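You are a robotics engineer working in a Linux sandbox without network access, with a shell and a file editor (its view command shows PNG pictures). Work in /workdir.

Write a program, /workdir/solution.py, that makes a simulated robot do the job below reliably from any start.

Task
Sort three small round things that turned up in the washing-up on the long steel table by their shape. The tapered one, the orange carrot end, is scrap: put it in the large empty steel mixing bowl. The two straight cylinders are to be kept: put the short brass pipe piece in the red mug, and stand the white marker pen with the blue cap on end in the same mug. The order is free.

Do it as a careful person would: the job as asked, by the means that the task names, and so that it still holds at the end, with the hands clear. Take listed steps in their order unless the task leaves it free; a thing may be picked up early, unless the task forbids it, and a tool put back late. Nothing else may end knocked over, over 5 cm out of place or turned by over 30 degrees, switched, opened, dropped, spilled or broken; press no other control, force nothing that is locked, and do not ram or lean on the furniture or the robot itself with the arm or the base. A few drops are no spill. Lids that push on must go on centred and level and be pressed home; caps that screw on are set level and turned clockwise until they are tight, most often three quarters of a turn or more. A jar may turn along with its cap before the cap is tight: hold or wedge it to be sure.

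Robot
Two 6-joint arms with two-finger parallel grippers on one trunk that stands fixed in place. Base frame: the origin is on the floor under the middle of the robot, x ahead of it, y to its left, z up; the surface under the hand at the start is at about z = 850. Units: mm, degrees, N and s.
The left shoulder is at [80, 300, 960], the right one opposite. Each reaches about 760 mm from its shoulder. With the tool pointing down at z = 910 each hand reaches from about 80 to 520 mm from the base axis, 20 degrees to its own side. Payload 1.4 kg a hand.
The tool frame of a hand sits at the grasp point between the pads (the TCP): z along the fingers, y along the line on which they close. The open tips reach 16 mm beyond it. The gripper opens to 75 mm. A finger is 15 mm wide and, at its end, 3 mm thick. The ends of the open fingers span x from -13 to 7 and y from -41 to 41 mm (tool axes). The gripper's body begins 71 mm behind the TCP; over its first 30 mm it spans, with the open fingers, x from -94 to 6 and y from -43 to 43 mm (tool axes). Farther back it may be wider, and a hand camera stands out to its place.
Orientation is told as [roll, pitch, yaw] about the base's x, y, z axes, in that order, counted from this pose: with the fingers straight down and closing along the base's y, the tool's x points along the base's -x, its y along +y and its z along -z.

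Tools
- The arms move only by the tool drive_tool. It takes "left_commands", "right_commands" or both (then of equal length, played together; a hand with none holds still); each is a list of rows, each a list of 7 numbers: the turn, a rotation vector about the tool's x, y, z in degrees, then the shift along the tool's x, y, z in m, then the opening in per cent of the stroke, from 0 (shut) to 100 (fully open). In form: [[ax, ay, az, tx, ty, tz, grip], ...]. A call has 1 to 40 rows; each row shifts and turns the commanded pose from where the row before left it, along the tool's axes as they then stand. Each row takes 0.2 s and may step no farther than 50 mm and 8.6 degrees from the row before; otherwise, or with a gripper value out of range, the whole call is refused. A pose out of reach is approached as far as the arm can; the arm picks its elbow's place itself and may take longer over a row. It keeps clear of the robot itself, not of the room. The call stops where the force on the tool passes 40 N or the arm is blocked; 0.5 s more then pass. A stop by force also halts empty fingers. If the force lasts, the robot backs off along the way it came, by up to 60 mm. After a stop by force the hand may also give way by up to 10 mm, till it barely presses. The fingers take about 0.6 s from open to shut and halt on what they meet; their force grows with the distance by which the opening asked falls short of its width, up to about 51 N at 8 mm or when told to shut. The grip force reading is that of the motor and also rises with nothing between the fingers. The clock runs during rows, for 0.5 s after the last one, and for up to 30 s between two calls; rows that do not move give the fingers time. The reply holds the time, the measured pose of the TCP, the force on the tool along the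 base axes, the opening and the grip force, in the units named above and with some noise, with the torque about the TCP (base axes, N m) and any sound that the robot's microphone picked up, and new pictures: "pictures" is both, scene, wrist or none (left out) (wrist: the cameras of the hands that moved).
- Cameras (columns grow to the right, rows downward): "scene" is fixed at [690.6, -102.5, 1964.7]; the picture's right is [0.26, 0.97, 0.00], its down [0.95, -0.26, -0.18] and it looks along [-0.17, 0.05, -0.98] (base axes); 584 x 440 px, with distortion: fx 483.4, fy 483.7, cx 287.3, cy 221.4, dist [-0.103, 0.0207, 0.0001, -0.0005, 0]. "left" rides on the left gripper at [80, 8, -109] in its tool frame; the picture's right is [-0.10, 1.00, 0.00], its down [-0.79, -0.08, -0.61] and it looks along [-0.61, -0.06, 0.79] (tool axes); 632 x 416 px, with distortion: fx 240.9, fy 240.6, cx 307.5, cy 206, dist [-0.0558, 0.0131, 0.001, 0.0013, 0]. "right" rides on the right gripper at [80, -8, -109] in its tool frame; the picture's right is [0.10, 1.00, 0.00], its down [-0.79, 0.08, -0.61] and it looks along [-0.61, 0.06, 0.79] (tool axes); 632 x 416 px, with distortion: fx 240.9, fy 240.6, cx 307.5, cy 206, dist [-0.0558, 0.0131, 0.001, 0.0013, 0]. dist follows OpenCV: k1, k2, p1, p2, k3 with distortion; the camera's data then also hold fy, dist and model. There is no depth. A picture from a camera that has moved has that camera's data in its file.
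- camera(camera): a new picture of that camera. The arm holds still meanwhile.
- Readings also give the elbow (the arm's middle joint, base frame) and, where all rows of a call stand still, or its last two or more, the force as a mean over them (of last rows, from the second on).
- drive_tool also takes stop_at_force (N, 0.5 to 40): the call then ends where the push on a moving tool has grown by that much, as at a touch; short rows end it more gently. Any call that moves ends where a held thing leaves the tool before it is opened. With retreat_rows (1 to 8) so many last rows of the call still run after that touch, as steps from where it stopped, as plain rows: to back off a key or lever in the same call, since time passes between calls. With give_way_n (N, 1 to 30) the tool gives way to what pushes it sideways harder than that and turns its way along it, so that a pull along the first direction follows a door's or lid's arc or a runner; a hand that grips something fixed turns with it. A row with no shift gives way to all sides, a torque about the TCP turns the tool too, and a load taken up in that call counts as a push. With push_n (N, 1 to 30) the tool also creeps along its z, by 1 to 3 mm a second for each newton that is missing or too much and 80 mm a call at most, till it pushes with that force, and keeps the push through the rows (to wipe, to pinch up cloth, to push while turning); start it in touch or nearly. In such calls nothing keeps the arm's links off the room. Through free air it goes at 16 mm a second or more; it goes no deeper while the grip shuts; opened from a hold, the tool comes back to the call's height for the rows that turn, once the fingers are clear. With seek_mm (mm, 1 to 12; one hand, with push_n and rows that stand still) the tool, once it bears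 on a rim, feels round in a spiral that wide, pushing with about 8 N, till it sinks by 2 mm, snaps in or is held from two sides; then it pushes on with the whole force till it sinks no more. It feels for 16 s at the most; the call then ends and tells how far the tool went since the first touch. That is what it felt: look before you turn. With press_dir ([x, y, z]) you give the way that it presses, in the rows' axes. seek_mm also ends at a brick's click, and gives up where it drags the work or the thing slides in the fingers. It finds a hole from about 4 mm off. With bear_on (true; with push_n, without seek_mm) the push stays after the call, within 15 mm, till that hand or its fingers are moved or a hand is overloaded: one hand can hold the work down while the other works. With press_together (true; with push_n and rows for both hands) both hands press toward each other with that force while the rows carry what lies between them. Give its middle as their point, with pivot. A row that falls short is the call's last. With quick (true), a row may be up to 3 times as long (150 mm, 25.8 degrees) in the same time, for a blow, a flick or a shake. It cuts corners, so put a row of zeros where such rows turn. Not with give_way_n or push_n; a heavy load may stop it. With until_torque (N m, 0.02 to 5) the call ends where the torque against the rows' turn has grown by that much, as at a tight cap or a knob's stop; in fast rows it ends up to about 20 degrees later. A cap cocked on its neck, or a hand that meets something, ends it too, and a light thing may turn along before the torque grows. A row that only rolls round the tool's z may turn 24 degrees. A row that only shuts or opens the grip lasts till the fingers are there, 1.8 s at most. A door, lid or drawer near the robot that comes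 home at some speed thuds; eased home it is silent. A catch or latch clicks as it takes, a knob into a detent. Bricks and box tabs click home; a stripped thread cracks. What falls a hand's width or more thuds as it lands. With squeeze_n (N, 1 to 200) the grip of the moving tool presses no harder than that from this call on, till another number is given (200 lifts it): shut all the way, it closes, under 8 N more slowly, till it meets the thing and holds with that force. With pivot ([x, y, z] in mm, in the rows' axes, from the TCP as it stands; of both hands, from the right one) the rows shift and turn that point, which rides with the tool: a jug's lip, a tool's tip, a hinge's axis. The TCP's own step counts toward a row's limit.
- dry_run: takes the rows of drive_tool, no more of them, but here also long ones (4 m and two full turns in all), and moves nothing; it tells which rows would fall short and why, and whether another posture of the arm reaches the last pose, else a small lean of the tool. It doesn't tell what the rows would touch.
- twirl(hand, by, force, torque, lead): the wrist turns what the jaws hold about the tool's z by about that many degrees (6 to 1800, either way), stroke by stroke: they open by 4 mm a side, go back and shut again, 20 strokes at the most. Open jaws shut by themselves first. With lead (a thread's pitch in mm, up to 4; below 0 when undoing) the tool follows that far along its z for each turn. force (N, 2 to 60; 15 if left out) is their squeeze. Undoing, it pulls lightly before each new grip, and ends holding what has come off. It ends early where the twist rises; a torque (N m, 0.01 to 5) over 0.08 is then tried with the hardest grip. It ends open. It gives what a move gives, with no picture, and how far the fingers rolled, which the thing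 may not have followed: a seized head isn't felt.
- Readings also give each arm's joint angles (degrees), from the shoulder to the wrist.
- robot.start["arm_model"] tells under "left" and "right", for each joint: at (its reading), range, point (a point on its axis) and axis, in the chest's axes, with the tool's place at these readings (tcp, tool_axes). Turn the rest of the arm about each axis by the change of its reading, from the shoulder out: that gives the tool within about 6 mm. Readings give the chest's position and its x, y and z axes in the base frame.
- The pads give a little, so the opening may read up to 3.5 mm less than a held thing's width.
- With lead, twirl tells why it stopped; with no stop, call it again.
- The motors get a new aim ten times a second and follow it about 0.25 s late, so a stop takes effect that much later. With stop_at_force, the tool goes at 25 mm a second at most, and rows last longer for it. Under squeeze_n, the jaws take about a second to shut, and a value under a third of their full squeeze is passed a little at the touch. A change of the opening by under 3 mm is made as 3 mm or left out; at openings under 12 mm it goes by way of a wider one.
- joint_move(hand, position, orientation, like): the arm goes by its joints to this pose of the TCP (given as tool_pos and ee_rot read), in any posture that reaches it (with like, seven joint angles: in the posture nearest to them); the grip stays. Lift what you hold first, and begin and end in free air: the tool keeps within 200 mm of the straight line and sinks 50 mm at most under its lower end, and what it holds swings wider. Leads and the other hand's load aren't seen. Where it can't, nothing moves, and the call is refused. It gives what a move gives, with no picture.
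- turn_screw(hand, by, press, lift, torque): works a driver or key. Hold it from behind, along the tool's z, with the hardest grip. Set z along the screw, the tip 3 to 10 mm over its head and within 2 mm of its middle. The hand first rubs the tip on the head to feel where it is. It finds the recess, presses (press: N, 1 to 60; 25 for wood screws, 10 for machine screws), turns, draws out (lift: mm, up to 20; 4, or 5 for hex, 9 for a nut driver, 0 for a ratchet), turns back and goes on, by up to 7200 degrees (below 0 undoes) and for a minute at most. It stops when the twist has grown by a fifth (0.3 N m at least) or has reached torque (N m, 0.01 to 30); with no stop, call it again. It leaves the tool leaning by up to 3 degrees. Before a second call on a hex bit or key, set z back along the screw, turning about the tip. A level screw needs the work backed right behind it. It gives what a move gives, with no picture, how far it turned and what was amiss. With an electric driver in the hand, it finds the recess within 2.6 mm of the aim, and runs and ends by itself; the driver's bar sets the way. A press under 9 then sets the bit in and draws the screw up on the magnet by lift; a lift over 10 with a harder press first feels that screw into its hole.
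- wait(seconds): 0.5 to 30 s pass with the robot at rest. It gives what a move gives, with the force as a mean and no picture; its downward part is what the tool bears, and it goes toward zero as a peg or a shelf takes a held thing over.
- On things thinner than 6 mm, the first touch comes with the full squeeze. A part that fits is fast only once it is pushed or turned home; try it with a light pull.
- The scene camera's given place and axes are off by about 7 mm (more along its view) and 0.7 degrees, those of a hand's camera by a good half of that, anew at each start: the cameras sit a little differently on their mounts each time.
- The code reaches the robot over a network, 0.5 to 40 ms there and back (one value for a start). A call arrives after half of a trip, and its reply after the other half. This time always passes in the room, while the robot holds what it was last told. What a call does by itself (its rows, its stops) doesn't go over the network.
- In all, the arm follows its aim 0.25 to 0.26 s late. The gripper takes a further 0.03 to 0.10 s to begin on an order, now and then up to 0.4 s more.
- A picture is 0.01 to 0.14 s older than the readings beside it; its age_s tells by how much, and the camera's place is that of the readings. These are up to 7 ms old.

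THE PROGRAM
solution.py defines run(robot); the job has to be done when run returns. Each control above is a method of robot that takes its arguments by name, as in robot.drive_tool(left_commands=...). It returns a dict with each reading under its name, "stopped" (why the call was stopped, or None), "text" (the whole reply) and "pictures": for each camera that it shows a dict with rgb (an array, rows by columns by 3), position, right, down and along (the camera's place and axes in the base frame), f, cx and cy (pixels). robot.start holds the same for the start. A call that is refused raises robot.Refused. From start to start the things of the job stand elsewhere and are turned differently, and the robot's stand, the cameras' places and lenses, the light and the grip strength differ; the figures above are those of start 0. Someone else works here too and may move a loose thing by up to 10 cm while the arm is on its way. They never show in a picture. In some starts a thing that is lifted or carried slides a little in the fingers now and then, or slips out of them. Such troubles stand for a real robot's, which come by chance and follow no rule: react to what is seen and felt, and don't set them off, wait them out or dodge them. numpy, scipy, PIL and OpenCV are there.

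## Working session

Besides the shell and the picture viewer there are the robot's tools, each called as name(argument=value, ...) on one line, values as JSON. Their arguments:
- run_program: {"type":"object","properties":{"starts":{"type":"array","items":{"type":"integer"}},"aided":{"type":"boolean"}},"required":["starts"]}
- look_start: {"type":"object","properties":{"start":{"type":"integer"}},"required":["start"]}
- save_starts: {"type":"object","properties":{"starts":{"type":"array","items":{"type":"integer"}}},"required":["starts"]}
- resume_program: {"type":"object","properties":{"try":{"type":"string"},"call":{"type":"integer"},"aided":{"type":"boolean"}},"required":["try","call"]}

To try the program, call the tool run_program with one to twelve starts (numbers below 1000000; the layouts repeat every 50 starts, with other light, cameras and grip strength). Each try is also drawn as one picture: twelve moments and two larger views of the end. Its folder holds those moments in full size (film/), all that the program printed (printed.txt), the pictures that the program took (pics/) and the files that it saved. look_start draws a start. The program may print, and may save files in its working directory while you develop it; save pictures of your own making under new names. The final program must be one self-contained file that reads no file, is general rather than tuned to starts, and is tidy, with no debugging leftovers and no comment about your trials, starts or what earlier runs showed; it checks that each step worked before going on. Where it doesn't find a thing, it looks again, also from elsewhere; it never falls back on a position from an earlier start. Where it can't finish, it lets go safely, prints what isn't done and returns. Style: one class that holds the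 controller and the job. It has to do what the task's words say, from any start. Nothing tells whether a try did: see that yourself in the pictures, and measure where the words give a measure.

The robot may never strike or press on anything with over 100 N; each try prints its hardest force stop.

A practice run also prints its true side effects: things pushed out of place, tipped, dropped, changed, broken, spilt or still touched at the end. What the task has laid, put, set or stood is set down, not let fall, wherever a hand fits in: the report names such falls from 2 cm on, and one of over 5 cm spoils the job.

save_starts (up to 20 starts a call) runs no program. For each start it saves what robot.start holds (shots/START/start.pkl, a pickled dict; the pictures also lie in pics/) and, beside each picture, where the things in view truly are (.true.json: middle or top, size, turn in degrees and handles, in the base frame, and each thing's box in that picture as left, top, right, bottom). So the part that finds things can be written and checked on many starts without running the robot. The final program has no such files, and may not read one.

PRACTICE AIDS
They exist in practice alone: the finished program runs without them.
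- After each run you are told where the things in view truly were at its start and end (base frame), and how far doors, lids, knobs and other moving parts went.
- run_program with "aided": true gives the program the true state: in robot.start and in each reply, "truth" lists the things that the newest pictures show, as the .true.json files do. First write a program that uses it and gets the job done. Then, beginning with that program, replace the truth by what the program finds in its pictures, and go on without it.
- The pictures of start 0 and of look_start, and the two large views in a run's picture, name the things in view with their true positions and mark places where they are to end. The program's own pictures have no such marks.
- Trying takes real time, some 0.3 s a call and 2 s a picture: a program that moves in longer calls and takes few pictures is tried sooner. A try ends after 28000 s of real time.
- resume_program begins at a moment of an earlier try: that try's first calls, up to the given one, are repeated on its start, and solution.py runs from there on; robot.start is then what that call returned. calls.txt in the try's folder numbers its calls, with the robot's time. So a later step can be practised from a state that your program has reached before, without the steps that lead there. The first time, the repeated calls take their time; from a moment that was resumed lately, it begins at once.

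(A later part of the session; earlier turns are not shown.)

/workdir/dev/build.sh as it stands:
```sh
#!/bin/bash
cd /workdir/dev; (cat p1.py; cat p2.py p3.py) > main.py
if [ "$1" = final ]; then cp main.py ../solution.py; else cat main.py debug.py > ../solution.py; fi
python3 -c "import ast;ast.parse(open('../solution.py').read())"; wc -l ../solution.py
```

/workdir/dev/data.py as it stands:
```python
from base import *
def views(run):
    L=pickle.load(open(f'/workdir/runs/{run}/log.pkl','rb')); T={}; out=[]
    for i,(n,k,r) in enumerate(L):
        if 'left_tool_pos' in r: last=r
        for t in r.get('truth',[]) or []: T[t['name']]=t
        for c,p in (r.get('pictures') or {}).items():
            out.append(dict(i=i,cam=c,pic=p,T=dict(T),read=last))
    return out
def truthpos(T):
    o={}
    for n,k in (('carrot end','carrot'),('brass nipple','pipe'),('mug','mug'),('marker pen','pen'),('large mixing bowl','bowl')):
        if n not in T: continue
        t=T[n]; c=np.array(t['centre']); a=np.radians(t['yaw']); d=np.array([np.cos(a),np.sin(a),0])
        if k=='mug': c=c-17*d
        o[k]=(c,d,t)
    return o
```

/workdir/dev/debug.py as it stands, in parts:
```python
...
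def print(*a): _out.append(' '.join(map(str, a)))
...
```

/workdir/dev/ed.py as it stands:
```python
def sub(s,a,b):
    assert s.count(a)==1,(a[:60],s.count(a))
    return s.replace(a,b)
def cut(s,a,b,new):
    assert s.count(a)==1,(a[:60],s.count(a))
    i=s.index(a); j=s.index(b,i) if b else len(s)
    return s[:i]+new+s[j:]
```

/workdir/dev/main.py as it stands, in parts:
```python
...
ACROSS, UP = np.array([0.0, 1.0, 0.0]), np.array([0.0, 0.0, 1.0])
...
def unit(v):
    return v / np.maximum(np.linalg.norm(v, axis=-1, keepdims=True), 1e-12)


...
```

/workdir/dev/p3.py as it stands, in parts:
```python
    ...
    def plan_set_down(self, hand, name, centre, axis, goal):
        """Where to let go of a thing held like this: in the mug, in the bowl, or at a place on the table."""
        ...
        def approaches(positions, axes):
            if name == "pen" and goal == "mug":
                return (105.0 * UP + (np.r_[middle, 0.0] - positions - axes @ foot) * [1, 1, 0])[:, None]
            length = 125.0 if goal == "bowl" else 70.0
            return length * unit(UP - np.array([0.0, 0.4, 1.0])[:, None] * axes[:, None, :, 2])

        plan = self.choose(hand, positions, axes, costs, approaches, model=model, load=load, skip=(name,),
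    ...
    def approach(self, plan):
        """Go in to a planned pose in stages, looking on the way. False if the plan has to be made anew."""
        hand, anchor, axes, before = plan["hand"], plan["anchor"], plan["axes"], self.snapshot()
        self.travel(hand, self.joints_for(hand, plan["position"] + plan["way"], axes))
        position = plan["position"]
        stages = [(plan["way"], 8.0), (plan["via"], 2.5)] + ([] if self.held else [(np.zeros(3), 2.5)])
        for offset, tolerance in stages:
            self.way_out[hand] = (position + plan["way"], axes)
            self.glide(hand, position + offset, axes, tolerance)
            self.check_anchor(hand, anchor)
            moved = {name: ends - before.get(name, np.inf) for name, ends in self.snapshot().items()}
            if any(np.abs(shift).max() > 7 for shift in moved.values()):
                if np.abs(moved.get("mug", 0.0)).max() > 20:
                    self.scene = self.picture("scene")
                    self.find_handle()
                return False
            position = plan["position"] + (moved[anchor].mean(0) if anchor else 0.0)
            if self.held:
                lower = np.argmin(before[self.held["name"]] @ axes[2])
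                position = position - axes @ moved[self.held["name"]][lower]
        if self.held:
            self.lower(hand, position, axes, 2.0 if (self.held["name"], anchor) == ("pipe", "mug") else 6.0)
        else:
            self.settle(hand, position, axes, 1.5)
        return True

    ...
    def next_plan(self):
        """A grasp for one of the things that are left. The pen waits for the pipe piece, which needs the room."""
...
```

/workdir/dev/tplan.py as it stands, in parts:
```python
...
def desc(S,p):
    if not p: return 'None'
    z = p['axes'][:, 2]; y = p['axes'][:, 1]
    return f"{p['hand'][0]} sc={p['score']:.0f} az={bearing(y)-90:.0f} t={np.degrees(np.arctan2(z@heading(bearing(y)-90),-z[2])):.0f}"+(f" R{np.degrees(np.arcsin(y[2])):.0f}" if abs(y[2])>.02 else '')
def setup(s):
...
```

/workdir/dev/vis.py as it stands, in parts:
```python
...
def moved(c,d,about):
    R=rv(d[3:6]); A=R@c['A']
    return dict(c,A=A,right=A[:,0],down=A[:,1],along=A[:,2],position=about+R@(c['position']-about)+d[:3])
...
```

run_program(starts=[12,13,16,14,18,19], aided=true)

```text
start 12: the program ran to its end; ended at 367 s after 172 calls; force stops 0; side effects: none; picture: runs/015_start12/film.png
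truly, at the start (base frame, mm): carrot end middle [475.0, 126.0, 867.0], turned -4.0 degrees; large mixing bowl middle [558.0, -225.0, 908.0], turned -90.0 degrees; brass nipple middle [530.0, 171.0, 870.0], turned 159.0 degrees; mug middle [622.0, 48.0, 896.0], turned -116.0 degrees; marker pen middle [502.0, 316.0, 859.0], turned 105.0 degrees; long tongs middle [494.0, -577.0, 863.0], turned -77.0 degrees; tongs arm middle [543.0, -590.0, 860.0], turned to -0.0 degrees (shut 0.0, open 14.0); griddle turner middle [573.0, -595.0, 996.0], turned -75.0 degrees; sanitiser spray middle [550.0, 670.0, 985.0], turned 0.0 degrees; serving spoon middle [650.0, -522.0, 993.0], turned 136.0 degrees; serving spoon middle [634.0, -557.0, 1000.0], turned 119.0 degrees; stemmed glass middle [715.0, -405.0, 918.0], turned -90.0 degrees; sanitiser spray trigger middle [513.0, 670.0, 1075.0], turned to -0.0 degrees (shut 0.0, open 20.0); serving spoon middle [687.0, -499.0, 1004.0], turned 99.0 degrees; tall steel pot middle [691.0, -549.0, 950.0], turned -90.0 degrees; serving spoon middle [658.0, -584.0, 997.0], turned 92.0 degrees
truly, at the end (base frame, mm): carrot end middle [532.0, -229.0, 871.0], turned -59.0 degrees; large mixing bowl middle [531.0, -232.0, 908.0], turned -92.0 degrees; brass nipple middle [640.0, 54.0, 877.0], turned -178.0 degrees; mug middle [624.0, 47.0, 896.0], turned -116.0 degrees; marker pen middle [616.0, 74.0, 924.0], turned 70.0 degrees; sanitiser spray trigger middle [513.0, 670.0, 1075.0], turned to -0.0 degrees (shut 0.0, open 20.0); griddle turner middle [567.0, -597.0, 996.0], turned -71.0 degrees; serving spoon middle [634.0, -557.0, 1000.0], turned 119.0 degrees; serving spoon middle [650.0, -522.0, 993.0], turned 136.0 degrees; serving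 spoon middle [658.0, -584.0, 997.0], turned 92.0 degrees; long tongs middle [494.0, -577.0, 863.0], turned -77.0 degrees; sanitiser spray middle [550.0, 670.0, 985.0], turned 0.0 degrees; serving spoon middle [687.0, -499.0, 1004.0], turned 99.0 degrees; tongs arm middle [543.0, -590.0, 860.0], turned to -0.0 degrees (shut 0.0, open 14.0); serving spoon middle [685.0, -607.0, 1000.0], turned -65.0 degrees; serving spoon middle [699.0, -525.0, 983.0], turned 75.0 degrees
truly, parts that move: tongs arm turns from 0 (shut) to 14 (open) degrees: -0 at the start, -0 to -0 on the way, -0 at the end; sanitiser spray trigger turns from 0 (shut) to 20 (open) degrees: -0 at the start, -0 to -0 on the way, -0 at the end
[]

start 13: the program ran to its end; ended at 374 s after 178 calls; force stops 0; side effects: none; picture: runs/015_start13/film.png
truly, at the start (base frame, mm): carrot end middle [478.0, 30.0, 867.0], turned 78.0 degrees; large mixing bowl middle [559.0, -225.0, 908.0], turned -90.0 degrees; brass nipple middle [489.0, 104.0, 870.0], turned 128.0 degrees; mug middle [616.0, 79.0, 896.0], turned 170.0 degrees; marker pen middle [585.0, 288.0, 859.0], turned 141.0 degrees; long tongs middle [494.0, -577.0, 863.0], turned -77.0 degrees; tongs arm middle [543.0, -590.0, 860.0], turned to -0.0 degrees (shut 0.0, open 14.0); griddle turner middle [573.0, -595.0, 996.0], turned -75.0 degrees; serving spoon middle [650.0, -522.0, 993.0], turned 136.0 degrees; sanitiser spray middle [550.0, 670.0, 985.0], turned 0.0 degrees; serving spoon middle [634.0, -557.0, 1000.0], turned 119.0 degrees; stemmed glass middle [715.0, -405.0, 918.0], turned -90.0 degrees; serving spoon middle [687.0, -499.0, 1004.0], turned 99.0 degrees; tall steel pot middle [691.0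, -549.0, 950.0], turned -90.0 degrees; serving spoon middle [658.0, -584.0, 997.0], turned 92.0 degrees
truly, at the end (base frame, mm): carrot end middle [558.0, -233.0, 871.0], turned 66.0 degrees; large mixing bowl middle [559.0, -225.0, 908.0], turned -90.0 degrees; brass nipple middle [647.0, 70.0, 877.0], turned 164.0 degrees; mug middle [618.0, 78.0, 896.0], turned 172.0 degrees; marker pen middle [615.0, 84.0, 924.0], turned 54.0 degrees; griddle turner middle [573.0, -595.0, 996.0], turned -75.0 degrees; serving spoon middle [634.0, -557.0, 1000.0], turned 119.0 degrees; serving spoon middle [650.0, -522.0, 993.0], turned 136.0 degrees; serving spoon middle [658.0, -584.0, 997.0], turned 92.0 degrees; long tongs middle [494.0, -577.0, 863.0], turned -77.0 degrees; sanitiser spray middle [550.0, 670.0, 985.0], turned 0.0 degrees; serving spoon middle [687.0, -499.0, 1004.0], turned 99.0 degrees; tongs arm middle [543.0, -590.0, 860.0], turned to -0.0 degrees (shut 0.0, open 14.0); serving spoon middle [685.0, -607.0, 1000.0], turned -65.0 degrees; serving spoon middle [699.0, -525.0, 983.0], turned 75.0 degrees; serving spoon middle [722.0, -594.0, 996.0], turned -10.0 degrees
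truly, parts that move: tongs arm turns from 0 (shut) to 14 (open) degrees: -0 at the start, -0 to -0 on the way, -0 at the end; sanitiser spray trigger turns from 0 (shut) to 20 (open) degrees: -0 at the start, -0 to -0 on the way, -0 at the end
[]

start 16: the program ran to its end; ended at 369 s after 174 calls; force stops 0; side effects: none; picture: runs/015_start16/film.png
truly, at the start (base frame, mm): carrot end middle [528.0, -25.0, 867.0], turned 142.0 degrees; large mixing bowl middle [608.0, -275.0, 908.0], turned -90.0 degrees; brass nipple middle [524.0, 104.0, 870.0], turned 166.0 degrees; mug middle [664.0, -11.0, 896.0], turned -159.0 degrees; marker pen middle [555.0, 263.0, 859.0], turned -50.0 degrees; sanitiser spray middle [600.0, 620.0, 985.0], turned 0.0 degrees; long tongs middle [544.0, -627.0, 863.0], turned -77.0 degrees; tongs arm middle [593.0, -640.0, 860.0], turned to -0.0 degrees (shut 0.0, open 14.0)
truly, at the end (base frame, mm): carrot end middle [654.0, -297.0, 871.0], turned 124.0 degrees; large mixing bowl middle [608.0, -275.0, 908.0], turned -90.0 degrees; brass nipple middle [688.0, -2.0, 877.0], turned 142.0 degrees; mug middle [663.0, -10.0, 896.0], turned -160.0 degrees; marker pen middle [660.0, -12.0, 924.0], turned 165.0 degrees; griddle turner middle [623.0, -645.0, 996.0], turned -75.0 degrees; serving spoon middle [684.0, -607.0, 1000.0], turned 119.0 degrees; serving spoon middle [700.0, -572.0, 993.0], turned 136.0 degrees; long tongs middle [544.0, -627.0, 863.0], turned -77.0 degrees; serving spoon middle [708.0, -634.0, 997.0], turned 92.0 degrees; serving spoon middle [737.0, -549.0, 1004.0], turned 99.0 degrees; tongs arm middle [593.0, -640.0, 860.0], turned to -0.0 degrees (shut 0.0, open 14.0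); serving spoon middle [749.0, -575.0, 983.0], turned 75.0 degrees; serving spoon middle [735.0, -657.0, 1000.0], turned -65.0 degrees; tall steel pot middle [741.0, -599.0, 950.0], turned -90.0 degrees; serving spoon middle [772.0, -644.0, 996.0], turned -10.0 degrees
truly, parts that move: tongs arm turns from 0 (shut) to 14 (open) degrees: -0 at the start, -0 to -0 on the way, -0 at the end; sanitiser spray trigger turns from 0 (shut) to 20 (open) degrees: -0 at the start, -0 to -0 on the way, -0 at the end
[]

start 14: the program ran to its end; ended at 431 s after 222 calls; force stops 0; side effects: none; picture: runs/015_start14/film.png
truly, at the start (base frame, mm): carrot end middle [548.0, -54.0, 867.0], turned 147.0 degrees; large mixing bowl middle [608.0, -275.0, 908.0], turned -90.0 degrees; brass nipple middle [579.0, 30.0, 870.0], turned -41.0 degrees; mug middle [677.0, 92.0, 896.0], turned -178.0 degrees; marker pen middle [591.0, 260.0, 859.0], turned -75.0 degrees; sanitiser spray middle [600.0, 620.0, 985.0], turned 0.0 degrees; long tongs middle [544.0, -627.0, 863.0], turned -77.0 degrees; sanitiser spray trigger middle [563.0, 620.0, 1075.0], turned to -0.0 degrees (shut 0.0, open 20.0); tongs arm middle [593.0, -640.0, 860.0], turned to -0.0 degrees (shut 0.0, open 14.0)
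truly, at the end (base frame, mm): carrot end middle [648.0, -281.0, 870.0], turned 80.0 degrees; large mixing bowl middle [608.0, -275.0, 908.0], turned -90.0 degrees; brass nipple middle [707.0, 84.0, 877.0], turned -7.0 degrees; mug middle [678.0, 92.0, 896.0], turned -178.0 degrees; marker pen middle [682.0, 108.0, 924.0], turned -23.0 degrees; sanitiser spray trigger middle [563.0, 620.0, 1075.0], turned to -0.0 degrees (shut 0.0, open 20.0); griddle turner middle [623.0, -645.0, 996.0], turned -75.0 degrees; sanitiser spray middle [600.0, 620.0, 985.0], turned 0.0 degrees; serving spoon middle [684.0, -607.0, 1000.0], turned 119.0 degrees; serving spoon middle [700.0, -572.0, 993.0], turned 136.0 degrees; long tongs middle [544.0, -627.0, 863.0], turned -77.0 degrees; serving spoon middle [708.0, -634.0, 997.0], turned 92.0 degrees; serving spoon middle [737.0, -549.0, 1004.0], turned 99.0 degrees; tongs arm middle [593.0, -640.0, 860.0], turned to -0.0 degrees (shut 0.0, open 14.0); serving spoon middle [749.0, -575.0, 983.0], turned 75.0 degrees; serving spoon middle [735.0, -657.0, 1000.0], turned -65.0 degrees
truly, parts that move: sanitiser spray trigger turns from 0 (shut) to 20 (open) degrees: -0 at the start, -0 to -0 on the way, -0 at the end; tongs arm turns from 0 (shut) to 14 (open) degrees: -0 at the start, -0 to -0 on the way, -0 at the end
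['Setback: the left hand is held up']

start 18: the program ran to its end; ended at 549 s after 309 calls; force stops 0; side effects: none; picture: runs/015_start18/film.png
truly, at the start (base frame, mm): carrot end middle [503.0, 22.0, 867.0], turned 125.0 degrees; large mixing bowl middle [558.0, -275.0, 908.0], turned -90.0 degrees; brass nipple middle [537.0, 85.0, 870.0], turned -102.0 degrees; mug middle [636.0, 48.0, 896.0], turned -91.0 degrees; marker pen middle [549.0, 155.0, 859.0], turned 156.0 degrees; stemmed glass middle [715.0, -455.0, 918.0], turned -90.0 degrees; brass stand middle [762.0, -195.0, 970.0], turned -82.0 degrees; long tongs middle [494.0, -627.0, 863.0], turned -77.0 degrees; teaspoon middle [815.0, -341.0, 971.0], turned -86.0 degrees; table spoon middle [820.0, -305.0, 1000.0], turned -110.0 degrees; serving spoon middle [687.0, -549.0, 1004.0], turned 99.0 degrees; table fork middle [820.0, -316.0, 986.0], turned -96.0 degrees; tongs arm middle [543.0, -640.0, 860.0], turned to -0.0 degrees (shut 0.0, open 14.0); serving spoon middle [650.0, -572.0, 993.0], turned 136.0 degrees; table fork middle [811.0, -352.0, 1004.0], turned -68.0 degrees; griddle turner middle [573.0, -645.0, 996.0], turned -75.0 degrees
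truly, at the end (base frame, mm): carrot end middle [559.0, -268.0, 871.0], turned 59.0 degrees; large mixing bowl middle [558.0, -275.0, 908.0], turned -90.0 degrees; mug middle [636.0, 48.0, 896.0], turned -91.0 degrees; marker pen middle [620.0, 77.0, 924.0], turned 129.0 degrees; griddle turner middle [573.0, -645.0, 996.0], turned -75.0 degrees; serving spoon middle [634.0, -607.0, 1000.0], turned 119.0 degrees; serving spoon middle [650.0, -572.0, 993.0], turned 136.0 degrees; serving spoon middle [658.0, -634.0, 997.0], turned 92.0 degrees; serving spoon middle [687.0, -549.0, 1004.0], turned 99.0 degrees; long tongs middle [494.0, -627.0, 863.0], turned -77.0 degrees; tongs arm middle [543.0, -640.0, 860.0], turned to -0.0 degrees (shut 0.0, open 14.0); serving spoon middle [699.0, -575.0, 983.0], turned 75.0 degrees; serving spoon middle [685.0, -657.0, 1000.0], turned -66.0 degrees; serving spoon middle [722.0, -644.0, 996.0], turned -10.0 degrees; tall steel pot middle [691.0, -599.0, 950.0], turned -90.0 degrees; serving spoon middle [748.0, -578.0, 1000.0], turned -26.0 degrees
truly, parts that move: tongs arm turns from 0 (shut) to 14 (open) degrees: -0 at the start, -0 to -0 on the way, -0 at the end; sanitiser spray trigger turns from 0 (shut) to 20 (open) degrees: -0 at the start, -0 to -0 on the way, -0 at the end
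["Setback: the carrot doesn't get to its place", "Setback: the carrot doesn't get to its place"]

start 19: the program ran to its end; ended at 440 s after 194 calls; force stops 0; side effects: none; picture: runs/015_start19/film.png
truly, at the start (base frame, mm): carrot end middle [533.0, -5.0, 867.0], turned -110.0 degrees; large mixing bowl middle [558.0, -225.0, 908.0], turned -90.0 degrees; brass nipple middle [541.0, 67.0, 870.0], turned -73.0 degrees; mug middle [536.0, 140.0, 896.0], turned 179.0 degrees; marker pen middle [591.0, 265.0, 859.0], turned 139.0 degrees; long tongs middle [494.0, -577.0, 863.0], turned -77.0 degrees; tongs arm middle [543.0, -590.0, 860.0], turned to -0.0 degrees (shut 0.0, open 14.0); griddle turner middle [573.0, -595.0, 996.0], turned -75.0 degrees; serving spoon middle [650.0, -522.0, 993.0], turned 136.0 degrees; serving spoon middle [634.0, -557.0, 1000.0], turned 119.0 degrees; stemmed glass middle [715.0, -405.0, 918.0], turned -90.0 degrees; serving spoon middle [687.0, -499.0, 1004.0], turned 99.0 degrees; tall steel pot middle [691.0, -549.0, 950.0], turned -90.0 degrees
truly, at the end (base frame, mm): carrot end middle [592.0, -248.0, 870.0], turned 46.0 degrees; large mixing bowl middle [557.0, -224.0, 908.0], turned -91.0 degrees; brass nipple middle [558.0, 135.0, 877.0], turned -135.0 degrees; mug middle [537.0, 141.0, 896.0], turned 178.0 degrees; marker pen middle [550.0, 160.0, 923.0], turned 109.0 degrees; griddle turner middle [573.0, -595.0, 996.0], turned -75.0 degrees; serving spoon middle [634.0, -557.0, 1000.0], turned 119.0 degrees; serving spoon middle [650.0, -522.0, 993.0], turned 136.0 degrees; serving spoon middle [658.0, -584.0, 997.0], turned 92.0 degrees; long tongs middle [494.0, -577.0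, 863.0], turned -77.0 degrees; serving spoon middle [687.0, -499.0, 1004.0], turned 99.0 degrees; tongs arm middle [543.0, -590.0, 860.0], turned to -0.0 degrees (shut 0.0, open 14.0); serving spoon middle [685.0, -607.0, 1000.0], turned -65.0 degrees; serving spoon middle [699.0, -525.0, 983.0], turned 75.0 degrees; serving spoon middle [722.0, -594.0, 996.0], turned -10.0 degrees; tall steel pot middle [691.0, -549.0, 950.0], turned -90.0 degrees
truly, parts that move: tongs arm turns from 0 (shut) to 14 (open) degrees: -0 at the start, -0 to -0 on the way, -0 at the end; sanitiser spray trigger turns from 0 (shut) to 20 (open) degrees: -0 at the start, -0 to -0 on the way, -0 at the end
['Setback: the pipe is not where it was']
```

```bash
cd /workdir/runs; grep -nE "Setback|APPROACH|->|opening|mug masses" 015_start18/out.txt | cut -c1-200; echo; grep -nE -B6 -A6 "Setback" 015_start19/out.txt | cut -c1-220;  echo; grep -nE -B8 -A4 "Setback" 015_start14/out.txt | cut -c1-220
```

```text
2:    mug masses [3.2 0. ] {} true [-99.3  20.  -26. ]
7:    mug masses [3.3 0. ] {} true [-99.3  20.  -26. ]
9:[21] opening right 35 -> 34.9 f=0.1
10:[23] opening right 75 -> 74.9 f=0.0
15:[31] opening left 35 -> 34.9 f=0.0
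16:[33] opening left 75 -> 74.9 f=0.1
22:    mug masses [3.2 0. ] {} true [-99.3  20.  -26. ]
25:[42] opening left 52 -> 51.8 f=0.2
26:[42] APPROACH left pipe->mug sc=7.5 p=[535.4  93.  892.3] az=-78 tilt=48 way=[-7.2 34.1 54.9] q=[-14.  43.  73.  40. -44.  53.] op=52.0
32:  -> True
33:[55] opening left 0 -> 21.8 f=41.4
35:[59] APPROACH left mug-> sc=-6.7 p=[645.1  65.2 929. ] az=-24 tilt=48 way=[-14.6   6.5  68.2] q=[-21.  56.  44.  34.  -4.   2.] op=None
40:  -> True
41:[76] opening left 28 -> 28.2 f=0.0
44:    mug masses [24.3  0. ] {'pipe': array([12., -4.])} true [ 10.7  -4.  -19. ]
47:[85] opening right 55 -> 55.0 f=0.0
48:[85] APPROACH right carrot->bowl sc=34.0 p=[502.3  24.5 872.7] az=36 tilt=24 way=[-14.5 -10.6  62.5] q=[36. 57. 46. 54. -1. -0.] op=55.0
54:  -> True
55:[97] opening right 0 -> 32.0 f=14.7
57:[101] APPROACH right bowl-> sc=17.5 p=[ 559.5 -275.7  872.9] az=-6 tilt=24 way=[-14.7   1.5 124.1] q=[ 3. 42. 72. 43. -4.  8.] op=None
60:  -> False
61:[106] APPROACH right bowl-> sc=17.5 p=[ 559.3 -265.7  873.1] az=0 tilt=24 way=[-14.8   0.  124.1] q=[ 4. 42. 72. 43. -2.  3.] op=None
65:  -> False
66:[117] APPROACH right bowl-> sc=17.4 p=[ 559.3 -274.6  873.2] az=-6 tilt=24 way=[-14.7   1.5 124.1] q=[ 3. 42. 72. 43. -5.  8.] op=None
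69:  -> False
70:[125] APPROACH right bowl-> sc=17.5 p=[ 559.3 -265.8  873.2] az=0 tilt=24 way=[-14.8   0.  124.1] q=[ 4. 42. 72. 43. -2.  3.] op=None
74:  -> False
75:[136] APPROACH right bowl-> sc=17.4 p=[ 559.3 -274.6  873.2] az=-6 tilt=24 way=[-14.7   1.5 124.1] q=[ 4. 42. 72. 43. -5.  8.] op=None
78:  -> False
79:Setback: the carrot doesn't get to its place
80:[145] APPROACH right bowl-> sc=18.4 p=[ 559.  -265.5  873.4] az=-6 tilt=24 way=[-25.8   2.7 122.3] q=[ 5. 42. 72. 43. -5.  9.] op=None
84:  -> False
85:[155] APPROACH right bowl-> sc=17.1 p=[ 559.5 -273.9  873.3] az=-30 tilt=24 way=[-22.5  13.  122.3] q=[  5.  44.  68.  49. -14.  32.] op=None
88:  -> False
89:[163] APPROACH right bowl-> sc=17.5 p=[ 558.9 -266.3  873.4] az=18 tilt=24 way=[-24.7  -8.  122.3] q=[  3.  42.  71.  44.   5. -14.] op=None
93:  -> False
94:[174] APPROACH right bowl-> sc=18.9 p=[ 560.3 -274.1  873. ] az=12 tilt=24 way=[-14.5  -3.1 124.1] q=[ 3. 42. 72. 43.  3. -9.] op=None
97:  -> False
98:[182] APPROACH right bowl-> sc=19.0 p=[ 558.9 -266.4  873.4] az=18 tilt=24 way=[-24.7  -8.  122.3] q=[  3.  42.  71.  44.   5. -14.] op=None
102:  -> False
103:Setback: the carrot doesn't get to its place
104:[197] APPROACH right bowl-> sc=21.9 p=[ 560.4 -273.4  873. ] az=-12 tilt=24 way=[-25.4   5.4 122.3] q=[ 4. 42. 71. 44. -7. 14.] op=None
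107:  -> False
108:[201] APPROACH right bowl-> sc=20.0 p=[ 559.4 -264.8  873.4] az=-30 tilt=24 way=[-22.5  13.  122.3] q=[  6.  44.  67.  49. -15.  33.] op=None
112:  -> True
113:[217] opening right 48 -> 48.0 f=0.2
116:    mug masses [24.  0.] {'pipe': array([12., -4.])} true [ 10.7  -4.  -19. ]
119:[229] opening left 42 -> 42.2 f=0.0
120:[229] APPROACH left pen->[508.3 400.  -90.    0. ] sc=58.3 p=[499.2 181.4 869.2] az=-24 tilt=42 way=[-28.2  12.5  57.2] q=[-13.  23. 111.   8.  -9.   8.] op=42.0
126:  -> True
127:[239] opening left 0 -> 19.8 f=26.4
129:[243] APPROACH left None-> sc=15.3 p=[500.1 342.1 872.6] az=82 tilt=42 way=[ 0.  0. 70.] q=[ -4.  41.  77.  62.  39. -86.] op=None
133:  -> True
134:[255] opening left 36 -> 35.5 f=0.1
137:    mug masses [24.  0.] {'pipe': array([12., -4.])} true [ 10.7  -4.  -19. ]
140:[264] opening left 42 -> 41.6 f=0.1
141:[264] APPROACH left pen->mug sc=29.8 p=[496.8 352.4 868.6] az=-99 tilt=-12 way=[-1.5 -8.9 64.4] q=[-3. 40. 79. 62. 10. 97.] op=42.0
147:  -> True
148:[275] opening left 0 -> 22.4 f=30.3
150:[280] opening right 75 -> 74.9 f=0.2
153:[282] APPROACH left mug-> sc=21.4 p=[620.5  80.9 971.3] az=6 tilt=72 way=[ 20.1  -8.9 105. ] q=[-28.  37.  85.  -8.  30. -12.] op=None
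161:  -> True
164:[298] opening left 38 -> 38.1 f=0.1
168:    mug masses [ 14.1 644.7] {'pipe': array([-15.,  -9.]), 'pen': array([0., 0.])} true 

25-[41] opening left 43 -> 43.0 f=0.1
26-[41] APPROACH left pipe->mug sc=5.3 p=[540.8  67.8 893.4] az=-90 tilt=12 way=[-11.8   9.1  63.3] q=[-29.  47.  59.  52.  -3.  60.] op=43.0
27-    route left n=64 clear=[ 63.  77. 116. 146. 166. 121.  88.  70.  50.  33.  23.] (0.5s)
28-[45] t=110 look left gone=[] carrot[2.2 1. ] mug[1.2 1. ] pipe[1.8 0.5] (0.6s)
29-[48] t=114 look left gone=[] carrot[1.4 0.7] mug[0.7 0.7] (0.4s)
30-[49] t=114 look scene gone=[] mug[0.7 0.9] pen[2.3 2.2] (0.2s)
31:Setback: the pipe is not where it was
32-    route left n=61 clear=[ 25.  44.  55.  83. 122. 164. 143. 117.  92.  83.  68.] (0.5s)
33-[55] t=132 look scene gone=[] carrot[1.4 0.7] mug[0.8 0.9] pen[2.2 2.2] pipe[1.2 0.3] (0.3s)
34-    mug masses [2.9 0. ] {} true [-12.  -72.7 -26. ]
35-[55] t=132 look scene gone=[] carrot[1.4 0.6] mug[0.9 0.9] pen[2.2 2.3] pipe[1.  0.3] (0.5s)
36-[55] PLAN (1.7s)
37-[56] opening left 52 -> 52.0 f=0.1

31-    settle tol=1.5 n=0 bias=[ 0.6  0.5 -1.1] miss=[-1.1 -0.4  0.2] rot=[ 0.1  0.1 -0.1]
32-  -> True
33-[53] opening left 0 -> 21.6 f=41.2
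34-[57] t=119 look left gone=[] carrot[4.9 0. ] mug[ 5.8 -0.7] | held c=[15.8 -0.8 17.5] ax=[-80.9   0.3 -58.7] sup=0.43 op=21.3 err=[ 5.6 -0.6 -0.3] true=[598.  29. 917.] (3.0s)
35-[57] APPROACH left mug-> sc=-15.7 p=[706.7  89.7 940.1] az=-24 tilt=64 way=[ 0.  0. 70.] q=[-17.  55.  55.   8.  -5.   4.] op=None
36-    route left n=32 clear=[38. 54. 43. 38. 31. 33. 31. 31. 32. 31. 30.] (0.4s)
37-[60] t=131 look left gone=[] mug[ 5.6 -0.4] | held c=[16.  -0.8 17.4] ax=[-81.    0.3 -58.7] sup=0.54 op=21.3 err=[ 6.2 -1.4  0.2] true=[708.  85. 987.] (0.6s)
38-[65] t=136 look left gone=[] mug[ 5.6 -0.4] | held c=[15.5 -0.2 17.7] ax=[-80.9   0.  -58.8] sup=0.44 op=21.3 err=[ 6.9 -0.7  1. ] true=[708.  88. 943.] (2.7s)
39:Setback: the left hand is held up
40-[72] opening right 75 -> 75.0 f=0.1
41-    route right n=40 clear=[110.  86.  67.  60.  43.  54.  85. 116. 128. 123.] (0.3s)
42-[75] t=157 look right gone=[] mug[ 4.6 -0.1] pen[4.  1.8] | held c=[15.5 -0.2 17.7] ax=[-80.9   0.  -58.8] sup=0.44 op=21.3 err=[ 5.8 -1.9  0.3] true=[709.  89. 989.] (0.6s)
43-[76] t=157 look scene gone=[] mug[ 4.8 -0.1] | held c=[15.5 -0.2 17.7] ax=[-80.9   0.  -58.8] sup=0.44 op=21.3 err=[ 5.9 -1.9  0.3] true=[709.  89. 989.] (0.3s)
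```

View /workdir/runs/015_start18/film.png

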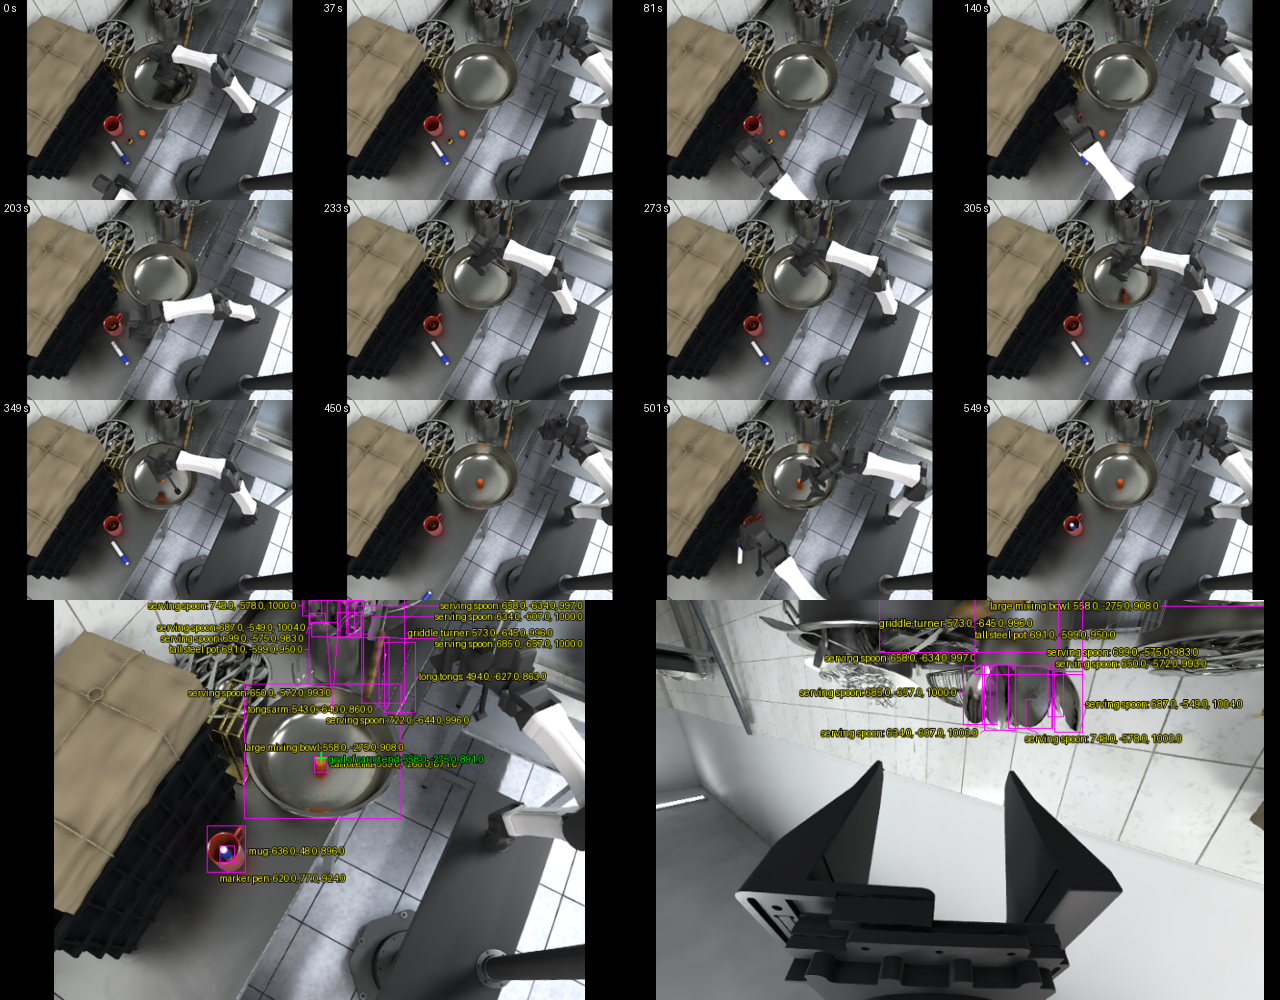

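```bash
cd /workdir/runs; sed -n 39,62p 015_start14/out.txt | cut -c1-230; cat ../dev/rep.py; cd ../dev; python3 ts.py 015_start14 left "brass nipple" 57 75 2>&1 | tail -25; cat ts.py
```

```text
Setback: the left hand is held up
[72] opening right 75 -> 75.0 f=0.1
    route right n=40 clear=[110.  86.  67.  60.  43.  54.  85. 116. 128. 123.] (0.3s)
[75] t=157 look right gone=[] mug[ 4.6 -0.1] pen[4.  1.8] | held c=[15.5 -0.2 17.7] ax=[-80.9   0.  -58.8] sup=0.44 op=21.3 err=[ 5.8 -1.9  0.3] true=[709.  89. 989.] (0.6s)
[76] t=157 look scene gone=[] mug[ 4.8 -0.1] | held c=[15.5 -0.2 17.7] ax=[-80.9   0.  -58.8] sup=0.44 op=21.3 err=[ 5.9 -1.9  0.3] true=[709.  89. 989.] (0.3s)
[76] APPROACH left mug-> sc=-12.6 p=[705.8  89.3 939.9] az=-30 tilt=64 way=[ 0.  0. 70.] q=[-16.  56.  53.  10. -12.   7.] op=None
    route left n=5 clear=[29. 29. 29. 29. 29.] (0.2s)
[79] t=161 look left gone=[] mug[ 5.  -0.3] | held c=[16.  -0.8 17.3] ax=[-81.    0.3 -58.7] sup=0.56 op=21.3 err=[ 5.7 -1.1 -0.2] true=[706.  85. 989.] (0.5s)
[84] t=167 look left gone=[] mug[ 4.8 -0.4] | held c=[16.  -0.8 17.3] ax=[-81.    0.3 -58.7] sup=0.37 op=21.3 err=[ 5.7 -1.6  0.4] true=[707.  85. 946.] (2.5s)
    settle tol=2.0 n=2 bias=[ 2.4 -0.1  3.4] miss=[ 0.3 -0.7  2.9] rot=[-0.1 -0.4  0. ]
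  -> True
[90] opening left 28 -> 28.4 f=0.0
    route left n=54 clear=[ 32.  40.  51.  71.  98. 132. 117.  88.  69.  71. 103.] (0.4s)
    route right n=41 clear=[119. 128. 128. 107.  84.  52.  34.  58.  66.  89. 118.] (0.3s)
[101] t=205 look scene gone=[] carrot[5.  0.2] mug[ 5.1 -0.2] pen[4.2 2. ] (0.2s)
    mug masses [12.7  0. ] {'pipe': array([13., -9.])} true [ 12.   -8.6 -19. ]
[101] t=205 look scene gone=[] carrot[5.  0.2] mug[ 5.2 -0.1] pen[4.2 2.1] (0.4s)
[101] PLAN (1.3s)
[102] opening right 55 -> 55.0 f=0.1
[102] APPROACH right carrot->bowl sc=24.7 p=[551.5 -52.8 872.4] az=-216 tilt=-36 way=[-21.5  15.7  59.3] q=[  41.   57.   58.   56.  -35. -108.] op=55.0
    route right n=92 clear=[124. 136. 164. 124.  74.  93.  94. 130.  83.  47.  44.] (0.5s)
[107] t=230 look right gone=[] carrot[5.  0.1] (0.4s)
[110] t=234 look right gone=[] carrot[ 5.2 -0.3] (0.4s)
[113] t=237 look right gone=[] carrot[ 4.8 -0.3] (0.4s)
import pickle,sys,numpy as np
exec(open('main.py').read())
np.set_printoptions(precision=1,suppress=True,linewidth=200)
class Rb: pass
def looks(run):
    L=pickle.load(open(f'../runs/{run}/log.pkl','rb')); n=-1; out={}; scene=None
    for name,k,r in L:
        if name=='look': out[n]=(k,pic.get(k['eye']),reading,truth,scene); continue
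        n+=1
        if 'left_tool_pos' in r: reading=r
        if r.get('pictures'):
            pic=r['pictures']; truth={t['name']:t for t in r.get('truth') or []}; scene=pic.get('scene',scene)
    return L[0][2],out
def restore(start,e):
    k,pic,reading,truth,scene=e
    rb=Rb(); rb.start=start; S=Sorter(rb); fresh=dict(S.__dict__); S.__dict__.update(pickle.loads(k['pre'])); S.reading=reading; S.scene=make_view(scene)
    return S,make_view(pic)
def overlay(S,eye,view,sc=3,box=None,extra={}):
    im=cv2.resize(view['rgb'].clip(0,255).astype(np.uint8)[...,::-1],None,fx=sc,fy=sc,interpolation=cv2.INTER_CUBIC); cam=S.camera(eye,view)
    poses={n:S.pose(n) for n in S.pitch}
    poses.update(extra)
    if S.held and S.held['hand']==eye:
        m=S.mount[eye]; n=S.held['name']
        for col,pts,o in S.unhidden(eye,view,m,n,outline(m,n,S.held['centre'],S.held['axis'])):
            for u in project(m,pts): cv2.circle(im,tuple(((u+.5)*sc).astype(int)),1,(0,0,255),-1)
    for n,p in poses.items():
        for col,pts,o in S.unhidden(eye,view,cam,n,outline(cam,n,*p)):
            for u in project(cam,pts): cv2.circle(im,tuple(((u+.5)*sc).astype(int)),1,(0,255,0),-1)
    if box is not None: x,y,w,h=[int(v*sc) for v in box]; im=im[max(y,0):max(y,0)+h,max(x,0):max(x,0)+w]
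    return im
def mont(ims,cols):
    H=max(i.shape[0] for i in ims); W=max(i.shape[1] for i in ims); out=np.zeros((H*(-(-len(ims)//cols)),W*cols,3),np.uint8)
    for i,m in enumerate(ims): out[i//cols*H:i//cols*H+m.shape[0],i%cols*W:i%cols*W+m.shape[1]]=m
    cv2.imwrite('m1.png',out)
if __name__=='__main__':
    ims=[]; cache_={}
    for a in sys.argv[1:]:
        if '_' in a: run=a; start,E=looks(run); continue
        S,view=restore(start,E[int(a)]); k=E[int(a)][0]; r=S.look(k['eye'],k['wanted'],view); print(a,r,S.held and {x:S.held.get(x) for x in('centre','axis','support')})
        if k['eye']=='scene':
            u=project(S.camera('scene',view),S.pose('mug')[0] if 'mug' in S.pitch else np.array([S.front+100,50,850.])); im=overlay(S,'scene',view,4,(u[0]-70,u[1]-60,140,120))
        else: im=overlay(S,k['eye'],view,1.2,(140,60,330,350))
        cv2.putText(im,a,(5,20),0,.7,(0,255,255),2); ims.append(im)
    mont(ims,3)
Traceback (most recent call last):
  File "/workdir/dev/ts.py", line 3, in <module>
    run,hand,key,a,b=sys.argv[1:6]; key={'pen':'marker pen','pipe':'brass nipple','carrot':'carrot end'}[key]
                                        ~~~~~~~~~~~~~~~~~~~~~~~~~~~~~~~~~~~~~~~~~~~~~~~~~~~~~~~~~~~~~~~~^^^^^
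KeyError: 'brass nipple'
# true place of a thing in the tool frame over calls
exec(open('rep.py').read().split("if __name__")[0])
run,hand,key,a,b=sys.argv[1:6]; key={'pen':'marker pen','pipe':'brass nipple','carrot':'carrot end'}[key]
L=pickle.load(open(f'../runs/{run}/log.pkl','rb')); n=-1
for name,k,r in L:
    if name=='look': continue
    n+=1
    if int(a)<=n<=int(b) and hand+'_tool_pos' in r:
        T={t['name']:t for t in r.get('truth') or []}; p=np.array(r[hand+'_tool_pos'])
        c=np.array(T[key]['centre']) if key in T else np.full(3,np.nan)
        print(n,name[:3],'t',r['time'],'tcp',p,'thing-tcp',c-p,'op',r[hand+'_opening'],'f',r[hand+'_gripper_force'],(r['stopped'] or '')[:20],r.get('sound') or '')
```

```bash
cd /workdir/dev; python3 ts.py 015_start14 left pipe 58 92 2>&1 | cut -c1-150; python3 rep.py 015_start19 45 48 49 015_start14 65 84
```

```text
58 dri t 129.7 tcp [ 705.9   86.9 1006.8] thing-tcp [  1.1  -1.9 -19.8] op 21.3 f 41.1  
59 dri t 131.0 tcp [ 706.8   86.6 1007.3] thing-tcp [  1.2  -1.6 -20.3] op 21.3 f 41.0  
61 dri t 132.9 tcp [706.5  86.3 989.4] thing-tcp [  2.5  -1.3 -20.4] op 21.3 f 41.2  
62 dri t 134.2 tcp [706.2  88.3 977.9] thing-tcp [  1.8  -2.3 -20.9] op 21.3 f 41.9  
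63 dri t 135.5 tcp [706.4  87.5 969.4] thing-tcp [  2.6  -1.5 -20.4] op 21.3 f 41.2  
64 dri t 136.4 tcp [706.1  90.  963.5] thing-tcp [  1.9  -2.  -20.5] op 21.3 f 41.6  
66 dri t 140.5 tcp [707.9  87.5 963. ] thing-tcp [  3.1  -0.5 -20. ] op 21.3 f 40.4  
67 dri t 141.4 tcp [709.3  89.2 961.7] thing-tcp [  3.7  -2.2 -18.7] op 21.3 f 41.0  
68 dri t 142.3 tcp [709.3  87.  961.5] thing-tcp [  3.7   0.  -18.5] op 21.3 f 41.0  
69 dri t 143.6 tcp [702.4  89.8 955.2] thing-tcp [  2.6   0.2 -20.2] op 21.3 f 41.0  
70 dri t 144.9 tcp [705.7  87.8 987.6] thing-tcp [  2.3   1.2 -20.6] op 21.3 f 40.9  
71 dri t 146.3 tcp [ 706.4   89.3 1009.7] thing-tcp [  2.6  -0.3 -19.7] op 21.3 f 41.0  
72 dri t 147.4 tcp [ 706.5   89.3 1009.6] thing-tcp [  2.5  -0.3 -19.6] op 21.3 f 40.7  
73 dri t 156.2 tcp [ 706.5   89.3 1009.4] thing-tcp [  2.5  -0.3 -20.4] op 21.3 f 41.1  
74 dri t 157.0 tcp [ 706.5   89.3 1009.4] thing-tcp [  2.5  -0.3 -20.4] op 21.3 f 40.8  
77 dri t 160.0 tcp [ 705.7   88.4 1008.2] thing-tcp [  1.3  -1.4 -19.2] op 21.3 f 40.8  
78 dri t 161.3 tcp [ 705.2   86.7 1008.6] thing-tcp [  0.8  -1.7 -19.6] op 21.3 f 40.6  
80 dri t 163.2 tcp [706.6  86.3 995.4] thing-tcp [  1.4  -1.3 -20.4] op 21.3 f 40.9  
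81 dri t 164.5 tcp [705.7  87.7 972.7] thing-tcp [  1.3  -2.7 -20.7] op 21.3 f 41.2  
82 dri t 165.4 tcp [706.4  86.8 975.4] thing-tcp [  1.6  -1.8 -20.4] op 21.3 f 40.8  
83 dri t 166.7 tcp [705.4  86.4 966.2] thing-tcp [  1.6  -1.4 -20.2] op 21.3 f 40.8  
85 dri t 170.6 tcp [705.4  86.3 953.9] thing-tcp [  1.6  -1.3 -19.9] op 21.3 f 41.6  
86 dri t 171.9 tcp [705.5  86.8 941.3] thing-tcp [  2.5  -1.8 -19.3] op 21.3 f 41.3  
87 dri t 172.8 tcp [705.6  86.8 940.6] thing-tcp [  2.4  -1.8 -19.6] op 21.3 f 41.1  
88 dri t 173.7 tcp [706.4  86.5 940.9] thing-tcp [  1.6  -1.5 -18.9] op 21.3 f 41.7  
89 dri t 174.7 tcp [706.5  86.2 941.9] thing-tcp [  1.5  -1.2 -19.9] op 21.3 f 40.7  
90 dri t 176.0 tcp [707.4  86.3 943.5] thing-tcp [ -0.4  -2.3 -66.5] op 28.4 f 0.0  
91 dri t 177.3 tcp [708.8  86.  964.4] thing-tcp [ -1.8  -2.  -87.4] op 28.4 f 0.0  
92 dri t 178.6 tcp [708.1  86.4 975.4] thing-tcp [ -1.1  -2.4 -98.4] op 28.4 f 0.1  
45 ({'mug', 'pipe', 'carrot'}, set()) None
48 ({'mug', 'carrot'}, set()) None
49 ({'mug', 'pen'}, set()) None
65 ({'mug'}, set()) {'centre': array([15.5, -0.2, 17.7]), 'axis': array([-0.8,  0. , -0.6]), 'support': np.float64(0.4383577882632214)}
84 ({'mug'}, set()) {'centre': array([16. , -0.8, 17.3]), 'axis': array([-0.8,  0. , -0.6]), 'support': np.float64(0.37439561881653616)}
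```

View /workdir/dev/m1.png

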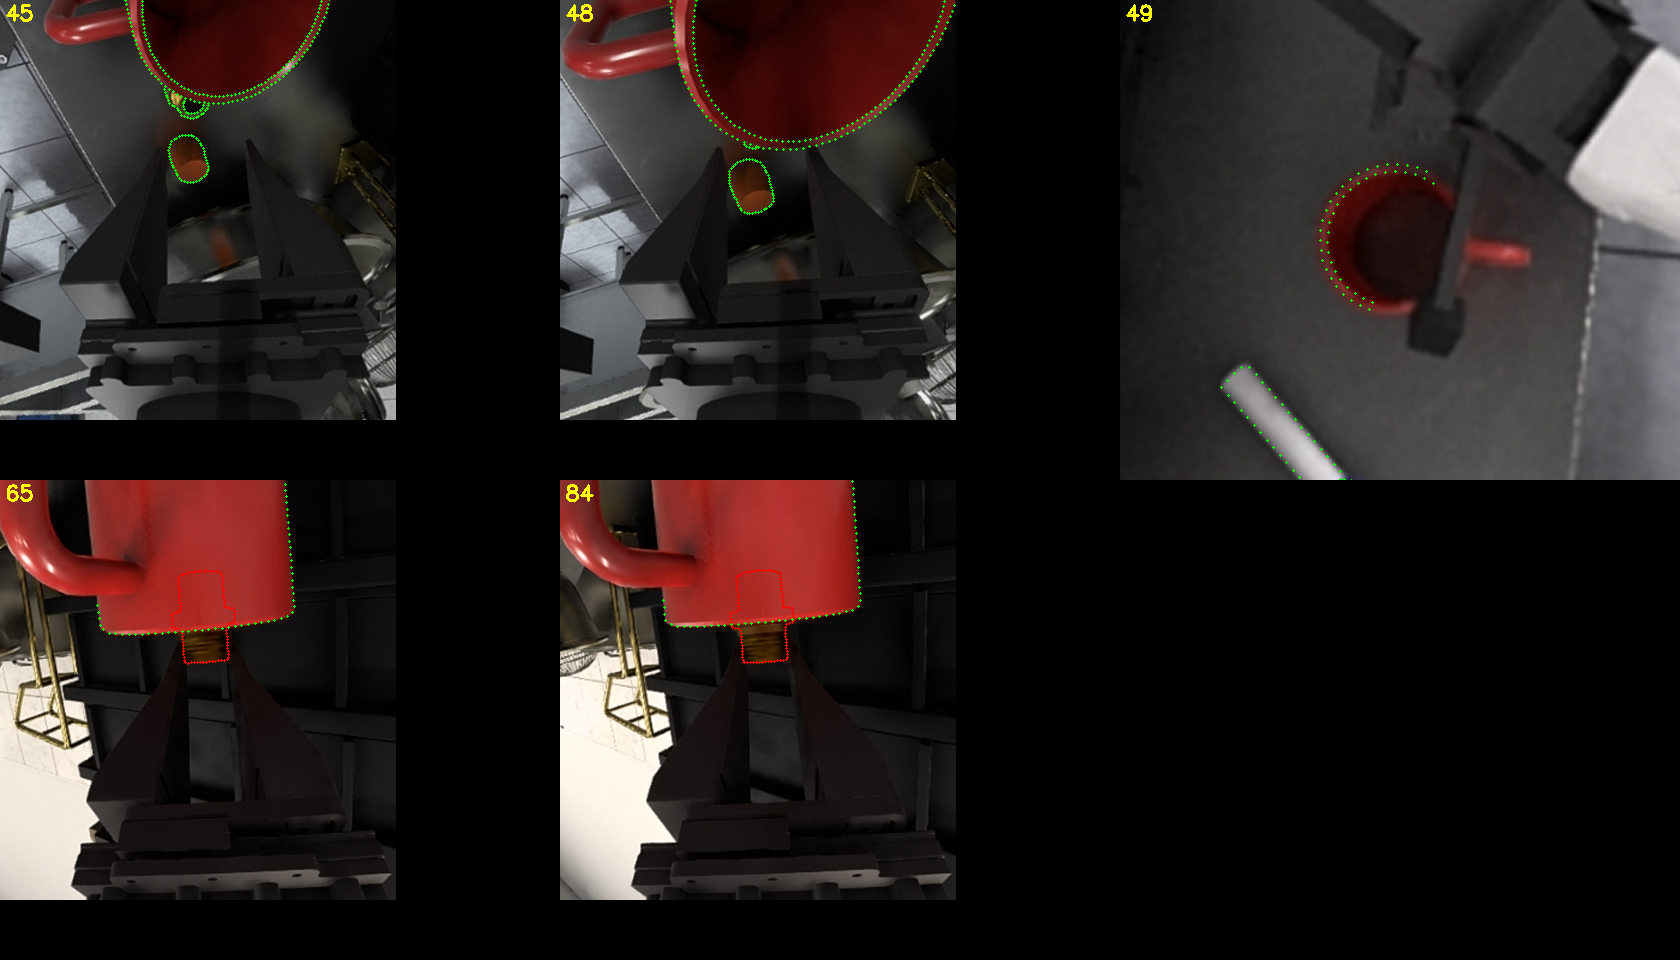

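```bash
cd /workdir/dev; cat > /tmp/e.py <<'EOF'
from ed import *
s=open('p3.py').read()
s=sub(s,"""            length = 125.0 if goal == "bowl" else 70.0
            return length * unit(UP - np.array([0.0, 0.4, 1.0])[:, None] * axes[:, None, :, 2])
""","""            slants = np.array([0.4, 1.0, 0.0] if goal == "mug" else [0.0, 0.4, 1.0])
            return (125.0 if goal == "bowl" else 70.0) * unit(UP - slants[:, None] * axes[:, None, :, 2])
""")
s=sub(s,"""if any(np.abs(shift).max() > 7 for shift in moved.values()):""","""if any(np.abs(shift).max() > (16 if name == "bowl" else 7) for name, shift in moved.items()):""")
open('p3.py','w').write(s)
EOF
PYTHONPATH=. python3 /tmp/e.py; ./build.sh; cat > /tmp/t.py <<'EOF'
exec(open('tplan.py').read().split("if __name__")[0])
for s in (12,14,16,20,21,26):
    S=setup(s); p=S.next_plan(); d=S.plan_set_down(p['hand'],p['anchor'],*p['hold'],p['goal']); print(s,p['anchor'],desc(S,d),d['way'])
EOF
PYTHONPATH=. python3 /tmp/t.py
```

```text
1564 ../solution.pyTraceback (most recent call last):
  File "/tmp/t.py", line 1, in <module>
    exec(open('tplan.py').read().split("if __name__")[0])
    ~~~~^^^^^^^^^^^^^^^^^^^^^^^^^^^^^^^^^^^^^^^^^^^^^^^^^
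  File "<string>", line 2, in <module>
  File "<string>", line 11, in <module>
ModuleNotFoundError: No module named 'cv2'
```

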